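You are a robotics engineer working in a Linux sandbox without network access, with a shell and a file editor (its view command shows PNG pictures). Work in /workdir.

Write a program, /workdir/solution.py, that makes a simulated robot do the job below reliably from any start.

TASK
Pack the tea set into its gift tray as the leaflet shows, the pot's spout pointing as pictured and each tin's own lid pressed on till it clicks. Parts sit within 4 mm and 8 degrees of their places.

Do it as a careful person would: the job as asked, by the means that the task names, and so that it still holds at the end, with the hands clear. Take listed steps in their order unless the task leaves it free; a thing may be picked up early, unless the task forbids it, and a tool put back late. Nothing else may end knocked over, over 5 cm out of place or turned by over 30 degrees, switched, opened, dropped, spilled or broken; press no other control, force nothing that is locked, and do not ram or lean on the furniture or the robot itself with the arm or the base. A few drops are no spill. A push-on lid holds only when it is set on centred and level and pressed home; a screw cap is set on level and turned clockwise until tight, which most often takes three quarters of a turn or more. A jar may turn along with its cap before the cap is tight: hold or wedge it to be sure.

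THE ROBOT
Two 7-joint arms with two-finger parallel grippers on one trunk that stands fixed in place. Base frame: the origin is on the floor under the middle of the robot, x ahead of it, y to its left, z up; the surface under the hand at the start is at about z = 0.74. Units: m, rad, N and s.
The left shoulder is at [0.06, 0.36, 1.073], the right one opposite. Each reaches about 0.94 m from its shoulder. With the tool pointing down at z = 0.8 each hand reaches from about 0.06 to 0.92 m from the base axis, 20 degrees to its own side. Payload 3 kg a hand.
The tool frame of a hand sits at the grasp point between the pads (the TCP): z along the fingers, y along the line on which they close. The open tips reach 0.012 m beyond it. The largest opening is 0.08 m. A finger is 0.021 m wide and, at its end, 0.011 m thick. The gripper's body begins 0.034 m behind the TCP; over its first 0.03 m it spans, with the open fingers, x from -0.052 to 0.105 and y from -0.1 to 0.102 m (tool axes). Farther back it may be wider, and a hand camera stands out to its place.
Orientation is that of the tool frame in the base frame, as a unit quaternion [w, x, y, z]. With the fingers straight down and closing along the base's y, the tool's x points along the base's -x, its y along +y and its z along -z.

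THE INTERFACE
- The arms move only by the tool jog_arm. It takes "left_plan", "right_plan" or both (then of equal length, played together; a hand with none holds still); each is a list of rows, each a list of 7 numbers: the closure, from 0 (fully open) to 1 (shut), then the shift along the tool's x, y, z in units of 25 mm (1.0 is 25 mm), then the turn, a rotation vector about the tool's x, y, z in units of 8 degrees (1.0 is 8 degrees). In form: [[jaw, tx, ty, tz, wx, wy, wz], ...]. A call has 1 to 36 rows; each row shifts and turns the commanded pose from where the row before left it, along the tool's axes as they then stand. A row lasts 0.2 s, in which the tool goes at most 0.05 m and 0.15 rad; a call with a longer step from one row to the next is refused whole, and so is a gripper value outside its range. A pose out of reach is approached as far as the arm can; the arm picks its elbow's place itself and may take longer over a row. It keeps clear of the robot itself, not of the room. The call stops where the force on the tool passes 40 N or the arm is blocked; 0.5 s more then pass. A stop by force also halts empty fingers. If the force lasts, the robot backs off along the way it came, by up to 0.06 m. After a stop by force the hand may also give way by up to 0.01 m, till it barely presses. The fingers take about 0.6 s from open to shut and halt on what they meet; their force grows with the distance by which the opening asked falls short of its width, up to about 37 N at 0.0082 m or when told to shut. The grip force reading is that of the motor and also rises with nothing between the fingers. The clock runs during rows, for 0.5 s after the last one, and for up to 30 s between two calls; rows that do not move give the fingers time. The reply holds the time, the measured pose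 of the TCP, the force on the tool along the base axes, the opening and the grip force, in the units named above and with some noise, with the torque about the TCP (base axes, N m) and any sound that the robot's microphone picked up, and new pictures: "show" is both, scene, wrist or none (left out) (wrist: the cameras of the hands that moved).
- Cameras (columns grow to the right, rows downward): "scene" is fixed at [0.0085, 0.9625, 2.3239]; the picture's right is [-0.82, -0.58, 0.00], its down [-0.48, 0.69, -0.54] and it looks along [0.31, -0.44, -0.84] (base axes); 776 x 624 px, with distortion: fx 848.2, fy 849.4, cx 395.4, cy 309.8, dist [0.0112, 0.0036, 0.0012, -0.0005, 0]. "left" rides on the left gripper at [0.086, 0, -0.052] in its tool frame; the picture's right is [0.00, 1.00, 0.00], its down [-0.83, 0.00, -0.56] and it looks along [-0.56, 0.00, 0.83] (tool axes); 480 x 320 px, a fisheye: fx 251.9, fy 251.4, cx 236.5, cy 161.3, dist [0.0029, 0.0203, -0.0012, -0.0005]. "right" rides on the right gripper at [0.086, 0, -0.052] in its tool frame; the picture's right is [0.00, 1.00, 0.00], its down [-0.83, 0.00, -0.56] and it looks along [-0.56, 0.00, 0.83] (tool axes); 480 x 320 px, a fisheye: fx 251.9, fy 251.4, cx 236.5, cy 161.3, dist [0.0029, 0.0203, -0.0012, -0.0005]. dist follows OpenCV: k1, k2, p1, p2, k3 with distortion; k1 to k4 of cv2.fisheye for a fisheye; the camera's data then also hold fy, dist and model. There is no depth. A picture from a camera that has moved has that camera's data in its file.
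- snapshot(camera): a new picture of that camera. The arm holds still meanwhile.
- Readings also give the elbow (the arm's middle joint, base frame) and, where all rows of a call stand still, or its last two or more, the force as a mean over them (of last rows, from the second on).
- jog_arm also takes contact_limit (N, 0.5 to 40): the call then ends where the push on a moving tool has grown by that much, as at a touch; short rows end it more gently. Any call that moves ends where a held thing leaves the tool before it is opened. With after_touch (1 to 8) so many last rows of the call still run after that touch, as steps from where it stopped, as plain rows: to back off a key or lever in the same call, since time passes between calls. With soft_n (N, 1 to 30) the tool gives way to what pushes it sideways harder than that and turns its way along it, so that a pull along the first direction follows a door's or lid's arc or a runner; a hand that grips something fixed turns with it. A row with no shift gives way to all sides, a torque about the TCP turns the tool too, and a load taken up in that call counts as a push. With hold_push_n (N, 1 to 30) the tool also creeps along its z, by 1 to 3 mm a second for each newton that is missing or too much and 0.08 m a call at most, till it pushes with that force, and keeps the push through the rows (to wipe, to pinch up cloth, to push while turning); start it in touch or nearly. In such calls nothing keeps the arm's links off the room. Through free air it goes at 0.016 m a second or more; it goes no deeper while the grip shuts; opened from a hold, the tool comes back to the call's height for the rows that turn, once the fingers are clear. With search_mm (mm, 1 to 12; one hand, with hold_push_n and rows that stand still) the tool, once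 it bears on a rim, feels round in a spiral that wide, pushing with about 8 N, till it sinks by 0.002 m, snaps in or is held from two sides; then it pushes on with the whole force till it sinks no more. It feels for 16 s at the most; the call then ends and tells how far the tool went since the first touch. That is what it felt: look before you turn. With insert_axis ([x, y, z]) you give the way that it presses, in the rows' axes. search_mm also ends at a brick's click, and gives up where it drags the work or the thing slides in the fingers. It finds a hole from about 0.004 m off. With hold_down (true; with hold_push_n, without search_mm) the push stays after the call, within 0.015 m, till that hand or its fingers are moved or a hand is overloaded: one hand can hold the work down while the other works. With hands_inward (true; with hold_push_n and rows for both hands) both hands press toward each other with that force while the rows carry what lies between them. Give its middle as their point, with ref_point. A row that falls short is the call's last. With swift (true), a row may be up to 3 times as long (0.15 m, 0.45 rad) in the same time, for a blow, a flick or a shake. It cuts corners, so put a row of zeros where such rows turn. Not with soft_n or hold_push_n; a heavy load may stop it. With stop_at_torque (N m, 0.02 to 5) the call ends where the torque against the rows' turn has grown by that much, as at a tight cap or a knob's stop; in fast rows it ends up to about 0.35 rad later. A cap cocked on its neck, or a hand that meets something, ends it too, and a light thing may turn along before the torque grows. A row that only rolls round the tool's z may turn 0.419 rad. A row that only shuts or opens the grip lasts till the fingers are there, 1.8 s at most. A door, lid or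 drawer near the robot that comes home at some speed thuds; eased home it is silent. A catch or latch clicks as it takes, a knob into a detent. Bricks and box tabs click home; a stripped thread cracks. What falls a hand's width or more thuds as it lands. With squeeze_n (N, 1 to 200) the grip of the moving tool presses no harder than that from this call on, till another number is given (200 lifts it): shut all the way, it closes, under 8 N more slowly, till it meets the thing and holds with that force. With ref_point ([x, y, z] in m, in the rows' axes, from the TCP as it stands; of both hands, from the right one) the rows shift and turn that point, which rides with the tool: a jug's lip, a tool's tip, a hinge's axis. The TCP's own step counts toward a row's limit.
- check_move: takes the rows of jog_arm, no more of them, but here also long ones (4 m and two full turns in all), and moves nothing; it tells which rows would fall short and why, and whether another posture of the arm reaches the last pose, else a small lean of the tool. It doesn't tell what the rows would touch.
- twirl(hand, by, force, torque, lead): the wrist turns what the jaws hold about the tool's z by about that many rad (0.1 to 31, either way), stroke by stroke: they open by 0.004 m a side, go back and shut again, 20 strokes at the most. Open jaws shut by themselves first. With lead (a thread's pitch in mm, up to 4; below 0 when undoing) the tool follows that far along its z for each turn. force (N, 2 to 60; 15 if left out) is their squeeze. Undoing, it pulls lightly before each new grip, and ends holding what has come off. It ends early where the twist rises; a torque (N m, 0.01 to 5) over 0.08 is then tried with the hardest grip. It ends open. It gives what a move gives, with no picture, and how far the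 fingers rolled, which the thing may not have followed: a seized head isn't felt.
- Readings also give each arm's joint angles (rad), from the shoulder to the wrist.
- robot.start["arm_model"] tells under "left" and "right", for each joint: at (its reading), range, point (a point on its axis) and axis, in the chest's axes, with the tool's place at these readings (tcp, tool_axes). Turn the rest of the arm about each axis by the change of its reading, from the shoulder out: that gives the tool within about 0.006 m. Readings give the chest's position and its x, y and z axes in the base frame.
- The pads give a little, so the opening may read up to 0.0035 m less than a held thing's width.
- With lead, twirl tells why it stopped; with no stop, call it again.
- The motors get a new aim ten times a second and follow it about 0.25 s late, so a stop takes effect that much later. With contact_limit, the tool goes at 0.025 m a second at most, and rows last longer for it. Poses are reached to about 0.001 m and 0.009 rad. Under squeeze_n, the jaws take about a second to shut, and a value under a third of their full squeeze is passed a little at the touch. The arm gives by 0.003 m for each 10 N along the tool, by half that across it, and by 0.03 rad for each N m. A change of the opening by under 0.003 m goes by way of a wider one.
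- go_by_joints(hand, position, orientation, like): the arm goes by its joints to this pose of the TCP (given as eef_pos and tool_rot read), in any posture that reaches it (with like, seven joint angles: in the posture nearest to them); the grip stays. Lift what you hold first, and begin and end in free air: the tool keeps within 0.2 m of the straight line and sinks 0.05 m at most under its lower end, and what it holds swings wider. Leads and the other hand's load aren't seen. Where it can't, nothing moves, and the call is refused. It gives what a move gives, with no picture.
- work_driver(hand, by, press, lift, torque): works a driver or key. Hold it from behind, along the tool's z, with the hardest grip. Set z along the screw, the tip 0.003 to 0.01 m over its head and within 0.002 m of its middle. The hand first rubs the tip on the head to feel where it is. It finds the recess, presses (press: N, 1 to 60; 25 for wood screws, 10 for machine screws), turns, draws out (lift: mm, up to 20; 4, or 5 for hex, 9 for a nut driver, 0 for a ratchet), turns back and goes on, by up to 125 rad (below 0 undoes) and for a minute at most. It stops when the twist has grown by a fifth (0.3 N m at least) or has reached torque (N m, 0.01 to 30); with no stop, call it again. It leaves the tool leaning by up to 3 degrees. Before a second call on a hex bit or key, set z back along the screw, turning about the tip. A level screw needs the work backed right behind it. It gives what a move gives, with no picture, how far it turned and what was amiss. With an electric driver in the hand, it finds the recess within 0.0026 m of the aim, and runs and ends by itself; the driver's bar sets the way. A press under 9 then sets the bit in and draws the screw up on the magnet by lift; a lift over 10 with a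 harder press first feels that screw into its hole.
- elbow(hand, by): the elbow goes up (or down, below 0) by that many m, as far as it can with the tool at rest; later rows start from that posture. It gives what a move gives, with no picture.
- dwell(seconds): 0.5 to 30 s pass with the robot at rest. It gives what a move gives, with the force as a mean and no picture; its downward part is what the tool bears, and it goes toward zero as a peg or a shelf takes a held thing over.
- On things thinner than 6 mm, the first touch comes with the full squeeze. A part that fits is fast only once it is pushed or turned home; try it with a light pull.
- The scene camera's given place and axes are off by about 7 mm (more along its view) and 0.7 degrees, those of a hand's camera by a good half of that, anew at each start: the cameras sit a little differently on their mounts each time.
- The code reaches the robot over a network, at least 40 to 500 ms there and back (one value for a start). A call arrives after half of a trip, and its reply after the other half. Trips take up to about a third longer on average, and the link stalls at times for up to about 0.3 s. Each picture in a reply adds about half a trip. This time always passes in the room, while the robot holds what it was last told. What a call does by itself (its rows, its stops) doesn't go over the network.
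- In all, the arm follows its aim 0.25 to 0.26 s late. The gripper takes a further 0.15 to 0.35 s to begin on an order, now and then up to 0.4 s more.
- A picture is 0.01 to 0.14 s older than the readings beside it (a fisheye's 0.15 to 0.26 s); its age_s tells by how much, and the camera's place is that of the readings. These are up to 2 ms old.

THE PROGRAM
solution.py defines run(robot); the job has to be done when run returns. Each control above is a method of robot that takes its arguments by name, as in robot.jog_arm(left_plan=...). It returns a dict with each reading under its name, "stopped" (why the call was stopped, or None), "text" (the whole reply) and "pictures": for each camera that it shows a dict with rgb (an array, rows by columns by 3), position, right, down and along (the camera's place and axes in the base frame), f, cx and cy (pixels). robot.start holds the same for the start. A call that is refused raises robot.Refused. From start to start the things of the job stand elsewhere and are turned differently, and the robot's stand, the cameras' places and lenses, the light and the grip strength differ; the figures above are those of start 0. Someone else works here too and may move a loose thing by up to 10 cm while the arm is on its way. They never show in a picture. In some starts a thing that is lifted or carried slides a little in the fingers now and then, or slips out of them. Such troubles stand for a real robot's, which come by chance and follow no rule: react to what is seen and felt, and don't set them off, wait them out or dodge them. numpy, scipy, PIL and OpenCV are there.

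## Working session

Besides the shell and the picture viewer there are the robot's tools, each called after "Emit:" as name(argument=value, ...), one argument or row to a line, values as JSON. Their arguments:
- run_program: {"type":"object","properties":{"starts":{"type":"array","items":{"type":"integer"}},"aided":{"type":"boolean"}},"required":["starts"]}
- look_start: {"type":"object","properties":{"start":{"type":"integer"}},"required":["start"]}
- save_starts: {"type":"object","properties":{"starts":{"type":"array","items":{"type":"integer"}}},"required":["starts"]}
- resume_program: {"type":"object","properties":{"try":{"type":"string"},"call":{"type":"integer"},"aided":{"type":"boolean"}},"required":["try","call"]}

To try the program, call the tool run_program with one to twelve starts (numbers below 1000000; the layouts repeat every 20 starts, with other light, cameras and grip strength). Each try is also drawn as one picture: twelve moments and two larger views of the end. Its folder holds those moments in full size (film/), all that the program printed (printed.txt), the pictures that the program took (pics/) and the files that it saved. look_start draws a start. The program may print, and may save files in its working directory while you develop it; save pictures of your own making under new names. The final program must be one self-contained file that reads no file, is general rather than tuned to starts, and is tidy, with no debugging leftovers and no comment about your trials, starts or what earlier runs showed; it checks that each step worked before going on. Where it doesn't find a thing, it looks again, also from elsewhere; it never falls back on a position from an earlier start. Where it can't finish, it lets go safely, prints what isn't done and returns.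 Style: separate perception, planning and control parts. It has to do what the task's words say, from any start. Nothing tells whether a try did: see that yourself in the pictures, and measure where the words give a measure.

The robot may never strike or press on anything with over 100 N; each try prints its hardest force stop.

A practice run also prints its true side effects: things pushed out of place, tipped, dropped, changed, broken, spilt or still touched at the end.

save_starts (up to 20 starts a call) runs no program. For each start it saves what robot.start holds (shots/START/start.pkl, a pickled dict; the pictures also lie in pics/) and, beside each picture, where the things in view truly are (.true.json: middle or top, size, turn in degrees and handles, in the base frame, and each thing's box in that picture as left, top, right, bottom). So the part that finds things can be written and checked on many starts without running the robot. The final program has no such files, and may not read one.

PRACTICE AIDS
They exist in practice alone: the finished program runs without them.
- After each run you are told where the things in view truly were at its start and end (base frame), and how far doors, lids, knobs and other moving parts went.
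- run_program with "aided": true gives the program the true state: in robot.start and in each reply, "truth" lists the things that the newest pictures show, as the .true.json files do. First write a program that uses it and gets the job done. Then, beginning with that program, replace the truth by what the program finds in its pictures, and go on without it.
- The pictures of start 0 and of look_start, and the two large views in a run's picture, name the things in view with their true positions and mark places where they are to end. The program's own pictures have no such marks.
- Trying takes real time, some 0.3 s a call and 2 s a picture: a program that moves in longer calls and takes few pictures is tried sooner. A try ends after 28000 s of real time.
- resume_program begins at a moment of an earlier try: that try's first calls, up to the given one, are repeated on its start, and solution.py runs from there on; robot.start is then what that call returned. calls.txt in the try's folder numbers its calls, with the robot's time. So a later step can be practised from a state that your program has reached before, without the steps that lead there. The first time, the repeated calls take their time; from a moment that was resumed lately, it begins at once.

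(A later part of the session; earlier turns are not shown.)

View /workdir/v/a1.png

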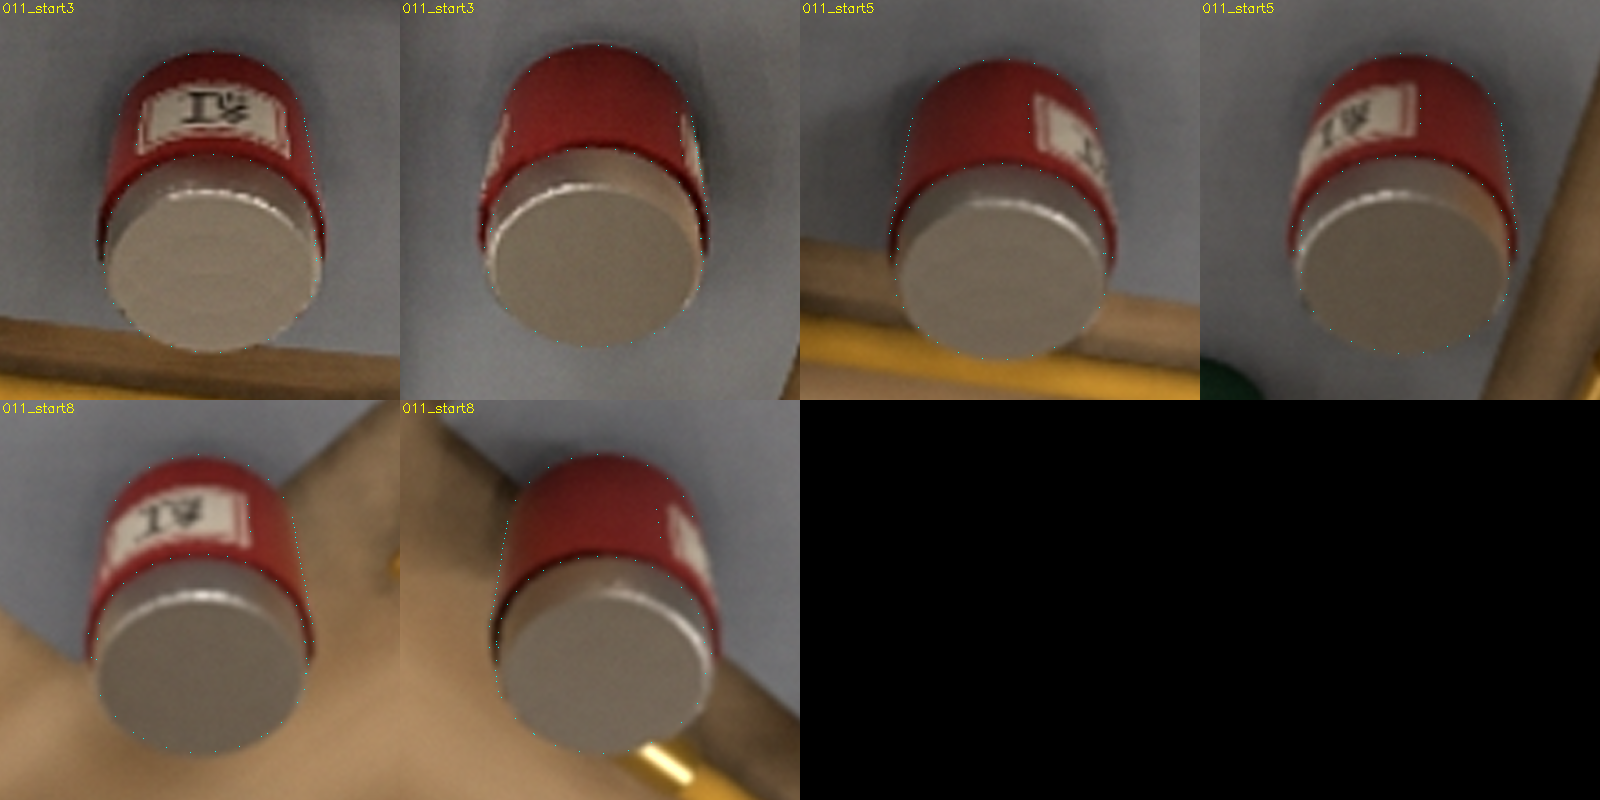

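```bash
cd /workdir; ls; wc -l src/*
```

```text
a1.py
a2.py
a3.py
a4.py
a5.py
a6.py
a7.py
a8.py
build.sh
cache
cal13.pkl
cal_dev.py
col1.py
col2.py
col3.py
coldata.py
colem.py
collect_tail.py
ctl_explore.py
dev.py
dev_tail.py
ed.py
ev1.py
ev2.py
geo.py
lib.py
montage.py
pics
prof.py
rl.py
runs
sh1.py
sh2.py
shape_dev.py
shots
solution.py
src
src_bak1
src_bak2
start0
t1.py
t2.py
t3.py
t4.py
t5.py
t6.py
t7.py
t8.py
t9.py
v
    88 src/00_head.py
    68 src/15_colour.py
   175 src/20_shapes.py
    68 src/25_set.py
   173 src/30_view.py
   124 src/33_tray.py
   234 src/35_fit.py
    40 src/37_leaflet.py
   212 src/40_scene.py
    94 src/50_kin.py
    73 src/52_room.py
   208 src/55_moves.py
   220 src/70_arm.py
   160 src/80_scout.py
   246 src/85_job.py
  2183 total
```

```bash
cd /workdir; cat src/00_head* src/15_colour* src/20_shapes* src/25_set*
```

```text
"""Packs the tea set into its gift tray in the order and the arrangement of the leaflet.

Perception  fits solid models of the tray and the parts to the pictures of the hand cameras.
Planning    picks a hand and a grasp that clear the surroundings at both ends of a move.
Control     carries the moves out and checks each of them by sight and by touch.

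Lengths are in metres unless a name or a comment says mm. Poses are 4x4 matrices in the base frame.
"""
import itertools
from collections import Counter
from contextlib import suppress
from dataclasses import dataclass, field
from functools import cached_property

import cv2
import numpy as np
from scipy import ndimage
from scipy.linalg import block_diag
from scipy.spatial import ConvexHull
from scipy.spatial.transform import Rotation

MM = 1e-3
UP = np.array([0.0, 0.0, 1.0])
HANDS = ("left", "right")


# ======================================================================================
# Geometry
# ======================================================================================

def unit(v):
    return v / (np.linalg.norm(v, axis=-1, keepdims=True) + 1e-12)


def turn(axis, degrees):
    """Rotation matrix about 'x', 'y', 'z' or a unit vector."""
    if isinstance(axis, str):
        axis = np.eye(3)["xyz".index(axis)]
    return Rotation.from_rotvec(np.radians(degrees) * np.asarray(axis)).as_matrix()


def pose_of(rotation=np.eye(3), position=(0, 0, 0)):
    pose = np.eye(4)
    pose[:3, :3], pose[:3, 3] = rotation, position
    return pose


def inverse(pose):
    return pose_of(pose[:3, :3].T, -pose[:3, :3].T @ pose[:3, 3])


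def apply(pose, points):
    return points @ pose[:3, :3].T + pose[:3, 3]


def shifted(pose, by):
    return pose_of(pose[:3, :3], pose[:3, 3] + by)


def nudged(pose, step, pivot):
    """The pose shifted by step[:3] and turned by the rotation vector step[3:] about the pivot."""
    rotation = Rotation.from_rotvec(step[3:]).as_matrix()
    return pose_of(rotation @ pose[:3, :3], pivot + step[:3] + rotation @ (pose[:3, 3] - pivot))


def angle_between(a, b):
    return np.degrees(np.arccos(np.clip(unit(a) @ unit(b), -1, 1)))


def tilt_of(pose):
    return angle_between(pose[:3, 2], UP)


def heading_of(vector):
    return np.degrees(np.arctan2(vector[..., 1], vector[..., 0]))


def wrapped(degrees, period=360.0):
    return (degrees + period / 2) % period - period / 2


def swing(a, b):
    """The smallest rotation that takes direction a to direction b."""
    axis = np.cross(a, b)
    if np.linalg.norm(axis) < 1e-9:
        axis = np.cross(a, [0.6, 0.8, 0.0])
    return turn(unit(axis), angle_between(a, b))



# ======================================================================================
# Perception: colours
# ======================================================================================

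# Colours are judged against the grey board, on logarithmic scales. A material has a few typical looks: hue (degrees),
# saturation, its spread along and across that hue, brightness, its spread, and how common the look is.
MATERIALS = {
    "board": [(147, 0.01, 0.018, 0.014, 0.10, 0.20, 0.94),
              (-56, 0.03, 0.026, 0.022, -0.37, 0.22, 0.03)],
    "wood": [(-57, 0.39, 0.035, 0.018, 0.23, 0.19, 0.59),
             (-57, 0.42, 0.029, 0.016, 0.13, 0.20, 0.38)],
    "felt": [(1, 0.63, 0.045, 0.021, -0.36, 0.20, 0.80),
             (4, 0.48, 0.054, 0.022, -0.95, 0.26, 0.15)],
    "celadon": [(-142, 0.35, 0.052, 0.022, -0.35, 0.29, 0.60),
                (-135, 0.24, 0.042, 0.043, 0.00, 0.26, 0.35)],
    "white": [(-60, 0.06, 0.024, 0.014, 0.33, 0.26, 0.59),
              (-61, 0.09, 0.024, 0.015, -0.14, 0.27, 0.39),
              (-56, 0.18, 0.046, 0.018, 0.16, 0.26, 0.02)],
    "blue": [(113, 0.32, 0.121, 0.048, -0.37, 0.32, 0.53),
             (128, 0.69, 0.079, 0.041, -0.88, 0.30, 0.40)],
    "clay": [(-25, 0.53, 0.038, 0.026, -0.34, 0.21, 0.50),
             (-23, 0.47, 0.045, 0.019, -0.21, 0.22, 0.38),
             (-19, 0.36, 0.064, 0.019, -0.13, 0.28, 0.10)],
    "hollow": [(-18, 0.81, 0.180, 0.067, -1.65, 0.38, 0.90)],
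    "cream": [(-66, 0.24, 0.038, 0.017, 0.18, 0.24, 0.61),
              (-65, 0.33, 0.035, 0.019, -0.18, 0.23, 0.26),
              (-67, 0.42, 0.050, 0.018, -0.59, 0.22, 0.13)],
    "steel": [(-57, 0.18, 0.044, 0.018, 0.00, 0.22, 0.73),
              (-73, 0.12, 0.027, 0.051, 0.17, 0.32, 0.17),
              (-32, 0.26, 0.059, 0.057, -0.08, 0.23, 0.07)],
    "red": [(-7, 1.11, 0.075, 0.031, -0.36, 0.22, 0.51),
            (-5, 0.89, 0.115, 0.029, -0.37, 0.32, 0.23),
            (-13, 0.80, 0.224, 0.061, -0.46, 0.24, 0.20)],
    "green": [(-150, 0.69, 0.061, 0.026, -0.49, 0.24, 0.53),
              (-143, 0.53, 0.078, 0.060, -0.60, 0.27, 0.28),
              (-129, 0.31, 0.090, 0.083, -0.45, 0.29, 0.14)],
    "black": [(18, 0.04, 0.029, 0.028, -0.84, 0.29, 0.59),
              (-30, 0.09, 0.050, 0.028, -0.91, 0.23, 0.24),
              (-50, 0.21, 0.088, 0.025, -0.76, 0.31, 0.16)],
    "bamboo": [(-65, 0.65, 0.056, 0.018, -0.12, 0.18, 0.64),
               (-63, 0.54, 0.054, 0.018, 0.02, 0.18, 0.35)],
    "brown": [(-17, 0.16, 0.036, 0.020, -0.46, 0.30, 0.56),
              (-24, 0.21, 0.033, 0.026, -0.57, 0.26, 0.43)]}
MATERIAL_INDEX = {name: index for index, name in enumerate(MATERIALS)}
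LOOK_ALIKES = [  # in glare or shade, the first may pass for the second; how much that counts
    ("steel", "white", 0.7), ("white", "steel", 0.5), ("cream", "steel", 0.3), ("green", "celadon", 0.3),
    ("red", "felt", 0.25), ("red", "hollow", 0.7), ("hollow", "clay", 0.6), ("hollow", "red", 0.6),
    ("clay", "hollow", 0.7), ("black", "brown", 0.3)]


def material_shares(balanced):
    """For each material an image of how likely (0 to 255) each pixel shows it; 'balanced' is 1 on the board."""
    red, green, blue = np.moveaxis(np.log(balanced + 0.06), -1, 0)
    a, b, brightness = red - green, blue - green, np.log(balanced.mean(-1) + 0.06)
    odds = np.zeros((len(MATERIALS), *a.shape), np.float32)
    for layer, looks in zip(odds, MATERIALS.values()):
        for hue, saturation, along, across, bright, spread, weight in looks:
            cos, sin = np.cos(np.radians(hue), dtype=np.float32), np.sin(np.radians(hue), dtype=np.float32)
            distance = (((a * cos + b * sin - saturation) / along) ** 2 + ((b * cos - a * sin) / across) ** 2
                        + ((brightness - bright) / spread) ** 2)
            layer += np.square(np.square(1 / (1 + distance / 5))) * (weight / (along * across * spread))
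    odds[:3] *= 2.5  # the ground fills most of a picture
    shares, total = odds.copy(), odds.sum(0) + 2
    for material, alike, weight in LOOK_ALIKES:
        shares[MATERIAL_INDEX[material]] += weight * odds[MATERIAL_INDEX[alike]]
    return (shares * (255 / total)).astype(np.uint8)

# ======================================================================================
# Perception: solid models
# ======================================================================================

@dataclass
class Patch:
    """A grid of surface points (mm) with their outward normals and their materials."""
    points: np.ndarray
    normals: np.ndarray
    materials: np.ndarray

    def __post_init__(self):
        self.materials = np.broadcast_to(self.materials, self.points.shape[:2]).astype(object)


@dataclass
class Seam:
    """Points (mm) where a material ends, the surface's normals there, and the directions out of the material."""
    points: np.ndarray
    normals: np.ndarray
    across: np.ndarray
    material: str


def resampled(outline, spacing=2.0, sharp=40.0):
    """Points along a 2D outline, its normals to the right, and the number of each point's segment.

    Normals blend across gentle bends; a sharp corner is listed once for each of its sides.
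    """
    outline = np.asarray(outline, float)
    steps = np.diff(outline, axis=0)
    flat = unit(steps) @ [[0, -1], [1, 0]]
    points, normals, segments = [], [], []
    for i, step in enumerate(steps):
        ends = [unit(flat[i] + flat[j]) if 0 <= j < len(flat) and angle_between(flat[i], flat[j]) < sharp
                else flat[i] for j in (i - 1, i + 1)]
        for t in np.linspace(0, 1, 1 + int(np.ceil(np.linalg.norm(step) / spacing))):
            point, normal = outline[i] + t * step, unit((1 - t) * ends[0] + t * ends[1])
            if t > 0 or not normals or not np.allclose(normal, normals[-1]):
                points.append(point)
                normals.append(normal)
                segments.append(i)
    return np.array(points), np.array(normals), segments


def lathe(*sections, sides=48):
    """A body of revolution from (material, [(radius, height), ...]) sections that join end to end."""
    outline = [point for _, points in sections for point in points]
    materials = [material for material, points in sections for _ in points][1:]
    points, normals, segments = resampled(outline)
    angles = np.linspace(0, 2 * np.pi, sides + 1)

    def spun(rz):
        return np.stack(np.broadcast_arrays(rz[:, :1] * np.cos(angles), rz[:, :1] * np.sin(angles), rz[:, 1:]), -1)
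    return Patch(spun(points), spun(normals), [[materials[i]] for i in segments])


def tube(material, path, heading=0.0):
    """A round limb along (reach, height, radius) points in the upright plane of that heading."""
    path = np.asarray(path, float)
    run = np.r_[0, np.cumsum(np.linalg.norm(np.diff(path[:, :2], axis=0), axis=1))]
    stops = np.linspace(0, run[-1], 2 + int(run[-1] / 1.5))
    reach, height, radius = (np.interp(stops, run, column) for column in path.T)
    spine = np.stack([reach, 0 * reach, height], -1)
    along = unit(np.gradient(spine, axis=0))
    angles = np.linspace(0, 2 * np.pi, 13)[:, None]
    normals = np.cos(angles) * [0, 1, 0] + np.sin(angles) * np.cross(along, [0, 1, 0])[:, None]
    points = spine[:, None] + radius[:, None, None] * normals
    points = np.concatenate([points, points[-1:], spine[-1] + 0 * points[-1:]])
    normals = np.concatenate([normals, along[-1] + 0 * normals[:2]])
    return Patch(points @ turn("z", heading).T, normals @ turn("z", heading).T, material)


def channel(material, outline, length):
    """A bar along x with that (y, z) cross-section."""
    section, across, _ = resampled(outline, spacing=3.0)
    xs = length / 2 * np.r_[-1, np.linspace(-1, 1, 28), 1]
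    points = np.stack(np.broadcast_arrays(xs, section[:, :1], section[:, 1:]), -1)
    normals = np.stack(np.broadcast_arrays(0 * xs, across[:, :1], across[:, 1:]), -1)
    normals[:, 0], normals[:, -1] = (-1, 0, 0), (1, 0, 0)
    return Patch(points, normals, material)


def with_lip(patch, start, reach, width):
    """The vessel with a pouring lip drawn out towards -x above the height 'start'."""
    x, y, z = np.moveaxis(patch.points, -1, 0)
    share = np.clip((z - start) / (z.max() - start), 0, 1) ** 2 * np.exp(-(np.degrees(np.arctan2(y, -x)) / width) ** 2)
    points = patch.points + share[..., None] * reach * unit(patch.points * [1, 1, 0])
    around = unit(np.gradient(points, axis=1))
    normals = unit(patch.normals - around * (patch.normals * around).sum(-1, keepdims=True))
    return Patch(points, normals, patch.materials)


class Shape:
    """A part's surface, in a frame with the origin under its foot and z along its axis.

    'grips' lists where the pads may bear, the best first: the height, and how far beyond the TCP that lies (mm).
    'period' is the turn about z after which it looks the same again, or None if it is round.
    'flat_ends' tells that it may also be gripped by its two ends.
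    """

    def __init__(self, patches, grips, period=None, seams=(), flat_ends=False):
        self.grips, self.period, self.seams, self.flat_ends = np.array(grips) * MM, period, seams, flat_ends
        self.points = np.concatenate([p.points.reshape(-1, 3) for p in patches]) * MM
        self.normals = np.concatenate([p.normals.reshape(-1, 3) for p in patches])
        self.materials = np.array([MATERIAL_INDEX[name] for p in patches for name in p.materials.ravel()])
        self.height = self.points[:, 2].max()
        self.centre = UP * self.height / 2
        self.reach = np.linalg.norm(self.points - self.centre, axis=1).max()
        self.long = self.reach > 3 * self.height
        self.links = self._links(patches)
        self._fill(patches)
        cells = np.round(self.points / (3 * MM) + self.normals * 0.3).astype(int)
        self.sparse = np.unique(cells, axis=0, return_index=True)[1]
        self.sparse = self.sparse[np.argsort(self.sparse * 0.618034 % 1)]
        self.cloud = self.points[self.sparse]
        self.hull = np.unique(ConvexHull(self.cloud[:300]).equations.round(5), axis=0)

    @staticmethod
    def _links(patches):
        """Index pairs of neighbouring grid points."""
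        links, first = [], 0
        for patch in patches:
            rows, columns = patch.points.shape[:2]
            index = first + np.arange(rows * columns).reshape(rows, columns)
            links += [np.c_[index[:-1].ravel(), index[1:].ravel()], np.c_[index[:, :-1].ravel(), index[:, 1:].ravel()]]
            first += index.size
        return np.concatenate(links).T

    def _fill(self, patches):
        """Marks the 1 mm cells that the surface runs through."""
        self.corner = np.floor(self.points.min(0) / MM) - 2
        self.cells = np.zeros((np.ceil(self.points.max(0) / MM) - self.corner + 3).astype(int), bool)
        for patch in patches:
            fine = cv2.resize(patch.points, None, fx=7, fy=5, interpolation=cv2.INTER_LINEAR)
            self.cells[tuple(np.round(fine.reshape(-1, 3) - self.corner).astype(int).T)] = True

    def blocks(self, points, eye):
        """Whether the surface lies between each point and the eye (all in the shape's frame)."""
        rays = unit(eye - points)
        nearest = ((self.centre - points) * rays).sum(1)
        first = np.maximum(nearest - self.reach, 0)
        steps = np.arange(0, 2 * self.reach / MM, 1.2, dtype=np.float32)
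        start = ((points + rays * first[:, None]) / MM - self.corner + 0.5).astype(np.float32)
        index = 0
        for axis, size in enumerate(self.cells.shape):
            along = start[:, axis, None] + rays[:, axis, None].astype(np.float32) * steps
            index = index * size + np.clip(along.astype(np.int32), 0, size - 1)
        return self.cells.ravel()[index].any(1)

    def outline(self, eye):
        """The visible contour: its points, their outward directions across the line of sight, and materials."""
        facing = (self.normals * (eye - self.points)).sum(1)
        front = facing > 0
        a, b = self.links[:, front[self.links[0]] != front[self.links[1]]]
        t = (facing[a] / (facing[a] - facing[b]))[:, None]
        points = self.points[a] * (1 - t) + self.points[b] * t
        directions = unit(self.normals[a] * (1 - t) + self.normals[b] * t)
        materials, normals = self.materials[np.where(front[a], a, b)], directions
        for seam in self.seams:
            sight = unit(eye - seam.points * MM)
            seen = (sight * seam.normals).sum(1) > 0.25
            points = np.r_[points, seam.points[seen] * MM]
            directions = np.r_[directions, unit(np.cross(sight, np.cross(seam.across, seam.normals)))[seen]]
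            normals = np.r_[normals, seam.normals[seen]]
            materials = np.r_[materials, np.full(seen.sum(), MATERIAL_INDEX[seam.material])]
        seen = ~self.blocks(points + 1.3 * MM * normals, eye)
        return points[seen], directions[seen], materials[seen]

    def face(self, eye, count=200):
        """A sample of the visible surface points and their materials."""
        index = self.sparse[(self.normals[self.sparse] * unit(eye - self.cloud)).sum(1) > 0.3][:count]
        index = index[~self.blocks(self.points[index] + 1.3 * MM * self.normals[index], eye)]
        return self.points[index], self.materials[index]


def radial(degrees):
    angles = np.radians(degrees)
    return np.stack([np.cos(angles), np.sin(angles), 0 * angles], -1)


def tin_shape(colour, closed=False):
    """A coloured can with a bare neck and two opposite labels, which have the colour of the neck."""
    neck = [(colour, [(16.9, 35)]), ("steel", [(16.9, 42.6), (15.9, 44), (0, 44)])]
    lid = [(colour, [(18.6, 36.5), (18.6, 48.1), (17.5, 49.2), (0, 49.2)])]
    body = lathe((colour, [(0, 0), (17.7, 0), (18.4, 0.7), (18.4, 35)]), *(lid if closed else neck))
    x, y, z = np.moveaxis(body.points, -1, 0)
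    body.materials[(abs(y) > abs(x) * 1.1) & (z > 13) & (z < 31.5)] = "steel"
    ring = radial(np.arange(0, 360, 5))
    sides = np.repeat(radial(np.array([48, 132, 228, 312])), 7, axis=0)
    away = np.cross(UP, sides) * np.repeat([-1, 1, -1, 1], 7)[:, None]
    seams = [Seam(18.4 * sides + np.tile(np.linspace(15, 29.5, 7), 4)[:, None] * UP, sides, away, "steel")]
    if not closed:
        seams.append(Seam(16.9 * ring + 35 * UP, ring + UP, np.tile(UP, (len(ring), 1)), colour))
    return Shape([body], grips=[(28, 5), (31, 0), (28, 8), (14, 7)], period=180, seams=seams, flat_ends=True)


def tin_lid_shape(colour):
    body = lathe((colour, [(0, 11.2), (17.2, 11.2), (17.2, 0), (18.6, 0), (18.6, 11.6), (17.5, 12.7), (0, 12.7)]))
    return Shape([body], grips=[(8, 7), (9, 9), (5, 8)])


def cup_shape(colour):
    body = lathe((colour, [(0, 0), (11.2, 0), (11.5, 3), (15.3, 7), (18.9, 13), (21.3, 22), (22, 26), (23.3, 31.5),
                           (22.7, 32.8), (21, 32.8), (19.9, 31.6), (18.5, 22), (16.5, 13), (11, 6), (0, 4.5)]))
    return Shape([body], grips=[(30, 1), (27, 5), (22, 6)])


def pot_shape():
    body = lathe(("clay", [(0, 0), (16.4, 0), (20.9, 5), (25, 12), (27.3, 20), (26.6, 29), (23.1, 36.7), (16.9, 42.4),
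                           (15.4, 42.4)]), ("hollow", [(15.4, 40), (25, 24), (14, 3), (0, 3)]))
    spout = tube("clay", [(27, 20.2, 4.9), (36.8, 26.4, 4.5), (40.6, 34, 3.7), (46.4, 40.4, 2.9)], 180)
    handle = tube("clay", [(25, 34.5, 2.5), (35, 34.4, 2.5), (42.6, 32, 2.5), (44.6, 26.5, 2.5), (41.5, 21.9, 2.5),
                           (35, 19.1, 2.5), (27, 17.5, 2.5)])
    return Shape([body, spout, handle], grips=[(24, 4)], period=360)


def pot_lid_shape():
    body = lathe(("clay", [(0, 0), (13.5, 0), (13.5, 7), (18.9, 7), (18.9, 8.6), (13, 12), (5.2, 14.6), (5.6, 24),
                           (4.6, 25), (0, 25)]))
    return Shape([body], grips=[(19, 9), (21, 9), (8, 8)])


def jug_shape():
    body = lathe(("cream", [(0, 0), (16.1, 0), (18.7, 5), (21.5, 13), (22.9, 23), (21.4, 33), (19.9, 42), (21.1, 50.7),
                            (20.5, 51.7), (18.7, 51.7), (18.1, 50.7), (17.8, 44), (20, 22), (13, 4), (0, 3)]), sides=72)
    return Shape([with_lip(body, start=42, reach=3.7, width=17)], grips=[(26, 5), (32, 4)], period=360)


def tortoise_shape():
    body = lathe(("brown", [(0, 0), (18.2, 0), (18.2, 13.2), (9, 13.2), (9, 17.3), (13.5, 17.3), (13.5, 21), (11.1, 26),
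                            (6.3, 30), (0, 31.7)]))
    head = tube("brown", [(11, 18.7, 4), (17.7, 24.4, 2.9)], -90)
    legs = [tube("brown", [(10, 17.1, 2.4), (17.2, 13.7, 2.4)], heading) for heading in (43, 137, -43, -137)]
    return Shape([body, head, *legs], grips=[(20, 8), (21, 9), (8, 8)], period=360)


def scoop_shape():
    half = [(4.3, 0), (9.8, 3.5), (12, 8), (12.9, 12.6), (10.1, 12.6), (9.3, 8), (7.5, 4.5), (3, 2.5)]
    body = channel("bamboo", [(0, 0), *half, *[(-y, z) for y, z in reversed(half)], (0, 0)], 108)
    return Shape([body], grips=[(11.5, 7), (6, 8)], period=180)
```

```bash
cd /workdir; cat src/30_view* src/33_tray*
```

```text
# ======================================================================================
# Perception: cameras
# ======================================================================================

OPENING = 0.08
PALM_BOXES = MM * np.array([  # lowest and highest corner in the tool frame
    [(-35, -102, -46), (35, 102, -34)],
    [(-53, -102, -120), (53, 102, -46)],
    [(-53, -53, -260), (53, 53, -120)],
    [(68, -20, -85), (96, 20, -44)],
    [(96, -20, -95), (115, 20, -56)]])
FINGER_BOXES = MM * np.array([  # the same, with y counted from the face of the pad
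    [(-10.5, 0, -7), (10.5, 11.5, 12)],
    [(-10.5, 3, -20), (10.5, 20, -7)],
    [(-10.5, 5, -34), (10.5, 27, -20)]])


def finger_boxes(width):
    boxes = FINGER_BOXES + [0, width / 2, 0]
    return np.concatenate([boxes, np.sort(boxes * [1, -1, 1], axis=1)])


def corners_of(boxes):
    picks = np.array(list(itertools.product((0, 1), repeat=3)))
    return boxes[:, picks, np.arange(3)]


def given_pose(picture):
    axes = np.array([picture["right"], picture["down"], picture["along"]], float).T
    return pose_of(Rotation.from_matrix(axes).as_matrix(), picture["position"])


def sample(image, pixels):
    """Bilinear samples of an image at an array of (column, row) places."""
    pixels = np.asarray(pixels, np.float32)
    flat = pixels.reshape(-1, 2)
    rows = np.resize(flat, (len(flat) // 1000 + 1, 1000, 2) if len(flat) > 1000 else (1, max(len(flat), 1), 2))
    values = cv2.remap(image, rows, None, cv2.INTER_LINEAR, borderMode=cv2.BORDER_REPLICATE)
    return values.reshape(-1, *image.shape[2:])[:len(flat)].reshape(*pixels.shape[:-1], *image.shape[2:])


@dataclass
class Camera:
    """A hand camera: its nominal mount, the mount's measured error and the colour it gives the grey board."""
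    mount: np.ndarray
    error: np.ndarray = field(default_factory=lambda: np.eye(4))
    grey: np.ndarray = field(default_factory=lambda: np.full(3, 115.0))


class View:
    """One picture of a hand camera."""

    def __init__(self, picture, camera, width):
        self.camera = camera
        self.rgb = np.asarray(picture["rgb"])[..., :3]
        self.given = given_pose(picture)
        self.tool = self.given @ inverse(camera.mount)
        self.focal = np.array([picture["f"], picture["fy"]], float)
        self.middle = np.array([picture["cx"], picture["cy"]], float)
        self.distortion = np.r_[np.asarray(picture["dist"], float)[3::-1], 1]
        self.smooth = cv2.GaussianBlur(self.rgb.astype(np.float32), (0, 0), 0.7)
        self.width = width
        self.update_mask()

    @property
    def pose(self):
        return self.given @ self.camera.error

    @property
    def eye(self):
        return self.pose[:3, 3]

    @cached_property
    def balanced(self):
        return self.smooth / self.camera.grey.astype(np.float32)

    @cached_property
    def shares(self):
        return material_shares(self.balanced)

    def share(self, materials, pixels):
        """How likely (0 to 1) the pixels in each row show that row's material."""
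        result = np.zeros(pixels.shape[:-1], np.float32)
        for material in np.unique(materials):
            result[materials == material] = sample(self.shares[material], pixels[materials == material]) / 255
        return result

    def project(self, points):
        local = apply(inverse(self.pose), points)
        radius = np.hypot(local[..., 0], local[..., 1]) + 1e-12
        angle = np.arctan2(radius, local[..., 2])
        scale = angle * np.polyval(self.distortion, angle ** 2) / radius
        return local[..., :2] * scale[..., None] * self.focal + self.middle

    def update_mask(self):
        """Marks the pixels that the robot's own hand leaves clear."""
        clear = np.zeros(self.rgb.shape[:2], np.uint8)
        clear[2:-2, 2:-2] = 1
        margin = np.array([[-1.5, -0.5, -1.5], [1.5, 0.5, 1.5]]) * MM
        for corners in corners_of(finger_boxes(self.width) + margin):
            hull = cv2.convexHull(self.project(apply(self.tool, corners)).astype(np.int32))
            cv2.fillConvexPoly(clear, hull, 0)
        brim = self.project(apply(self.tool, np.linspace([0.02, -0.11, -0.031], [0.02, 0.11, -0.031], 30)))
        below = [[brim[-1, 0], 2 * clear.shape[0]], [brim[0, 0], 2 * clear.shape[0]]]
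        cv2.fillPoly(clear, [np.r_[brim, below].astype(np.int32)], 0)
        self.clear = clear

    def sees(self, pixels):
        return sample(self.clear, pixels) > 0

    def across(self, points, directions):
        """The points' pixels, the image directions of their 3D directions, and pixels per metre along those."""
        pixels = self.project(points)
        step = self.project(points + directions * MM) - pixels
        return pixels, unit(step), np.linalg.norm(step, axis=1) / MM


class Plan:
    """A level grid of square cells, onto which pictures are laid as if seen from straight above."""

    def __init__(self, centre, half_size, cell):
        self.cell = cell
        self.corner = np.asarray(centre[:2]) - half_size
        xs, ys = (self.corner[i] + np.arange(0, 2 * half_size[i], cell) for i in (0, 1))
        self.xy = np.stack(np.meshgrid(xs, ys, indexing="ij"), -1)
        self.shape = self.xy.shape[:2]

    def index(self, points):
        cells = np.round((points[..., :2] - self.corner) / self.cell).astype(int)
        return np.clip(cells[..., 0], 0, self.shape[0] - 1), np.clip(cells[..., 1], 0, self.shape[1] - 1)

    def lay(self, view, height):
        """Each cell's pixel in the view, and a weight that favours steep, close and unhidden sight."""
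        points = np.dstack([self.xy, np.full(self.shape, height)]).astype(np.float32)
        pixels = view.project(points).astype(np.float32)
        steepness = (view.eye[2] - height) ** 2 / ((view.eye - points) ** 2).sum(-1)
        return pixels, (cv2.remap(view.clear, pixels, None, cv2.INTER_NEAREST) * steepness ** 2).astype(np.float32)

    def mosaic(self, views, images, height):
        """The weighted mean of one image per view, and the summed weight."""
        total, weights = 0, 0
        for view, image in zip(views, images):
            pixels, weight = self.lay(view, height)
            total = total + sample(image, pixels).reshape(*self.shape, -1) * weight[..., None]
            weights = weights + weight
        return total / (weights[..., None] + 1e-6), weights


def edge_offsets(strength, steps, spread):
    """For each row of edge strengths along a search line: the best edge's place, and its strength."""
    best = (strength * np.exp(-0.5 * (steps / spread) ** 2)).argmax(1)
    peak = strength[np.arange(len(best)), best]
    weight = np.clip(strength - 0.7 * peak[:, None], 0, None) * (abs(steps - steps[best, None]) < 1.4)
    return (weight @ steps) / (weight.sum(1) + 1e-9), peak


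def profiles(image, pixels, normals, reach):
    """The change of an image over 2 px, every half pixel along each normal, and the places of those."""
    steps = np.arange(-np.ceil(reach) - 1, np.ceil(reach) + 1.1, 0.5)
    values = sample(image, pixels[:, None] + steps[:, None] * normals[:, None])
    return values[:, 4:] - values[:, :-4], steps[2:-2]


def robust_step(jacobian, offsets, weights, scale, stiffness, pull=0.0):
    """Weighted least squares that discounts outliers, with a prior given by its stiffness matrix and its pull."""
    step = np.zeros(jacobian.shape[1])
    for _ in range(5):
        weight = weights / (1 + ((offsets - jacobian @ step) / scale) ** 2)
        normal = jacobian.T @ (jacobian * weight[:, None]) + stiffness
        step = np.linalg.solve(normal, jacobian.T @ (weight * offsets) + pull)
    return step


# ======================================================================================
# Perception: the tray, which also serves to calibrate the cameras
# ======================================================================================

# The tray's frame lies in the middle of its top, x to the right and y to the back of the leaflet's top view.
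TRAY_HALF = np.array([188.0, 109.5]) * MM
TRAY_TOP = 0.77
TRAY_THICKNESS = 18 * MM
BOARD_THICKNESS = 12 * MM
POCKETS = {  # x, y, radius in mm
    "pot": (-113.5, 55.4, 27.1), "jug": (-21.6, 63.3, 23.2), "tortoise": (-11.8, -5.9, 20.2),
    **{f"tin {i + 1}": (41.55 + 51.32 * i, 63.25, 20.0) for i in range(3)},
    **{f"cup {i + 1}": (57.27 * (i - 2.5), -69.0, 20.2) for i in range(6)}}
SLOT = (97.8, -4.3, 55.7, 14.7)  # x, y, half length, half width in mm
POCKET_DEPTH, SLOT_DEPTH = 11 * MM, 5 * MM


def pocket_rims():
    """Points on the rims of the round pockets, and the outward direction at each."""
    outward = radial(np.arange(0, 360, 11.25))
    points = [(np.array([x, y, 0]) + radius * outward) * MM for x, y, radius in POCKETS.values()]
    return np.concatenate(points), np.tile(outward, (len(POCKETS), 1))


def rim_edges(view, tray, reach, parts=()):
    """Where the view shows the pockets' rims: points, directions, pixels per metre and offsets in pixels."""
    points, outward = pocket_rims()
    points, outward = apply(tray, points), outward @ tray[:3, :3].T
    sight = unit(view.eye - points)
    directions = unit(np.cross(np.cross(UP, outward), sight))
    pixels, normals, scale = view.across(points, directions)
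    seen = view.sees(pixels) & (sight[:, 2] > 0.35) & ~hidden(points, view.eye, parts)
    points, directions, pixels, normals, scale = (a[seen] for a in (points, directions, pixels, normals, scale))
    change, steps = profiles(view.smooth[..., 0], pixels, normals, reach)
    offsets, strength = edge_offsets(change, steps, reach)
    weights = 1.0 * (strength > 0.05 * view.camera.grey[0])
    return points, directions, scale, offsets, weights


def hidden(points, eye, solids):
    """Whether any of the solids stands between each point and the eye."""
    return np.any([np.zeros(len(points), bool), *(solid.hides(points, eye) for solid in solids)], axis=0)


def within(pose, half_size, points):
    """Whether points lie over the rectangle of that pose and half size."""
    return (abs((points[..., :2] - pose[:2, 3]) @ pose[:2, :2]) < half_size).all(-1)


@dataclass
class Felt:
    """The tray as something that hides what is sunk in it."""
    pose: np.ndarray

    def hides(self, points, _):
        return within(self.pose, TRAY_HALF, points) & (points[:, 2] < self.pose[2, 3] + MM)


def fit_tray(views, tray, reaches, parts=(), firmness=1.0, calibrate=False):
    """Fits the level tray to its pockets' rims, and on request the mount of the views' camera as well.

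    Returns the tray's pose and the share of the visible rim that agrees with it.
    """
    prior = firmness * np.r_[1e3, 1e3, 1e5, 1e3]
    stiffness = np.diag(np.r_[prior, np.repeat([1e5, 1e4] if calibrate else [1e14, 1e14], 3)])
    moved = np.zeros(4)
    for reach in reaches:
        rows, offsets, weights = [], [], []
        for view in views:
            points, directions, scale, offset, weight = rim_edges(view, tray, reach, parts)
            axes = -view.pose[:3, :3]
            rows.append(scale[:, None] * np.c_[directions, np.cross(points - tray[:3, 3], directions)[:, 2],
                                               directions @ axes, np.cross(points - view.eye, directions) @ axes])
            offsets.append(offset)
            weights.append(weight)
        rows, offsets, weights = map(np.concatenate, (rows, offsets, weights))
        step = robust_step(rows, offsets, weights, max(0.3, reach / 5), stiffness, np.r_[-prior * moved, np.zeros(6)])
        tray, moved = nudged(tray, np.r_[step[:3], 0, 0, step[3]], tray[:3, 3]), moved + step[:4]
        if calibrate:
            views[0].camera.error = views[0].camera.error @ nudged(np.eye(4), step[4:], np.zeros(3))
    agreeing = (weights * (abs(offsets - rows @ step) < 1.0)).sum()
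    return tray, agreeing / max(len(offsets), 12)


def spot_tray(views, height):
    """The tray's rough pose from the patch of wine-red felt and its dark pockets, or None."""
    images = []
    for view in views:
        red, green, blue = np.moveaxis(np.log(view.smooth + 5), -1, 0)
        wine = red + blue - 2 * green
        felt = (wine > np.percentile(wine, 25) + 0.4) & (red > green + 0.25)
        images.append(np.dstack([felt, red - cv2.blur(red, (61, 61))]).astype(np.float32))
    plan = Plan((0.55, 0.1), np.array([0.6, 0.9]), 4 * MM)
    mosaic, weight = plan.mosaic(views, images, height)
    felt = ((mosaic[..., 0] - 0.5) * (weight > 0.02)).astype(np.float32)
    shade = (mosaic[..., 1] * mosaic[..., 0]).astype(np.float32)
    grid = np.moveaxis(np.mgrid[-62:63, -62:63], 0, -1) * plan.cell
    best, pose = 0.2, None
    for heading in range(0, 360, 3):
        local = grid @ turn("z", heading)[:2, :2]
        inside = (abs(local) < TRAY_HALF).all(-1)
        border = (abs(local) < TRAY_HALF + 0.02).all(-1) & ~inside
        pockets = np.any([np.hypot(*(local / MM - (x, y)).T).T < radius for x, y, radius in POCKETS.values()], 0)
        outline = inside / inside.sum() - 0.5 * border / border.sum()
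        pattern = inside / inside.sum() - pockets / pockets.sum()
        score = cv2.filter2D(felt, -1, outline) + cv2.filter2D(shade, -1, pattern)
        if score.max() > best:
            best = score.max()
            pose = pose_of(turn("z", heading), (*plan.xy.reshape(-1, 2)[score.argmax()], height))
    return pose


def board_grey(views, tray):
    """The colour that one camera's views give the grey board around the tray."""
    plan = Plan(tray[:3, 3], np.array([0.35, 0.35]), 8 * MM)
    local = abs(apply(inverse(tray), np.dstack([plan.xy, np.zeros(plan.shape)]))[..., :2])
    ring = (local < TRAY_HALF + (0.15, 0.03)).all(-1) & ~(local < TRAY_HALF + 0.02).all(-1)
    colours = []
    for view in views:
        pixels, weight = plan.lay(view, tray[2, 3] - TRAY_THICKNESS)
        colours.append(sample(view.smooth, pixels[ring & (weight > 0.15)]))
    return np.median(np.concatenate(colours), axis=0)
```

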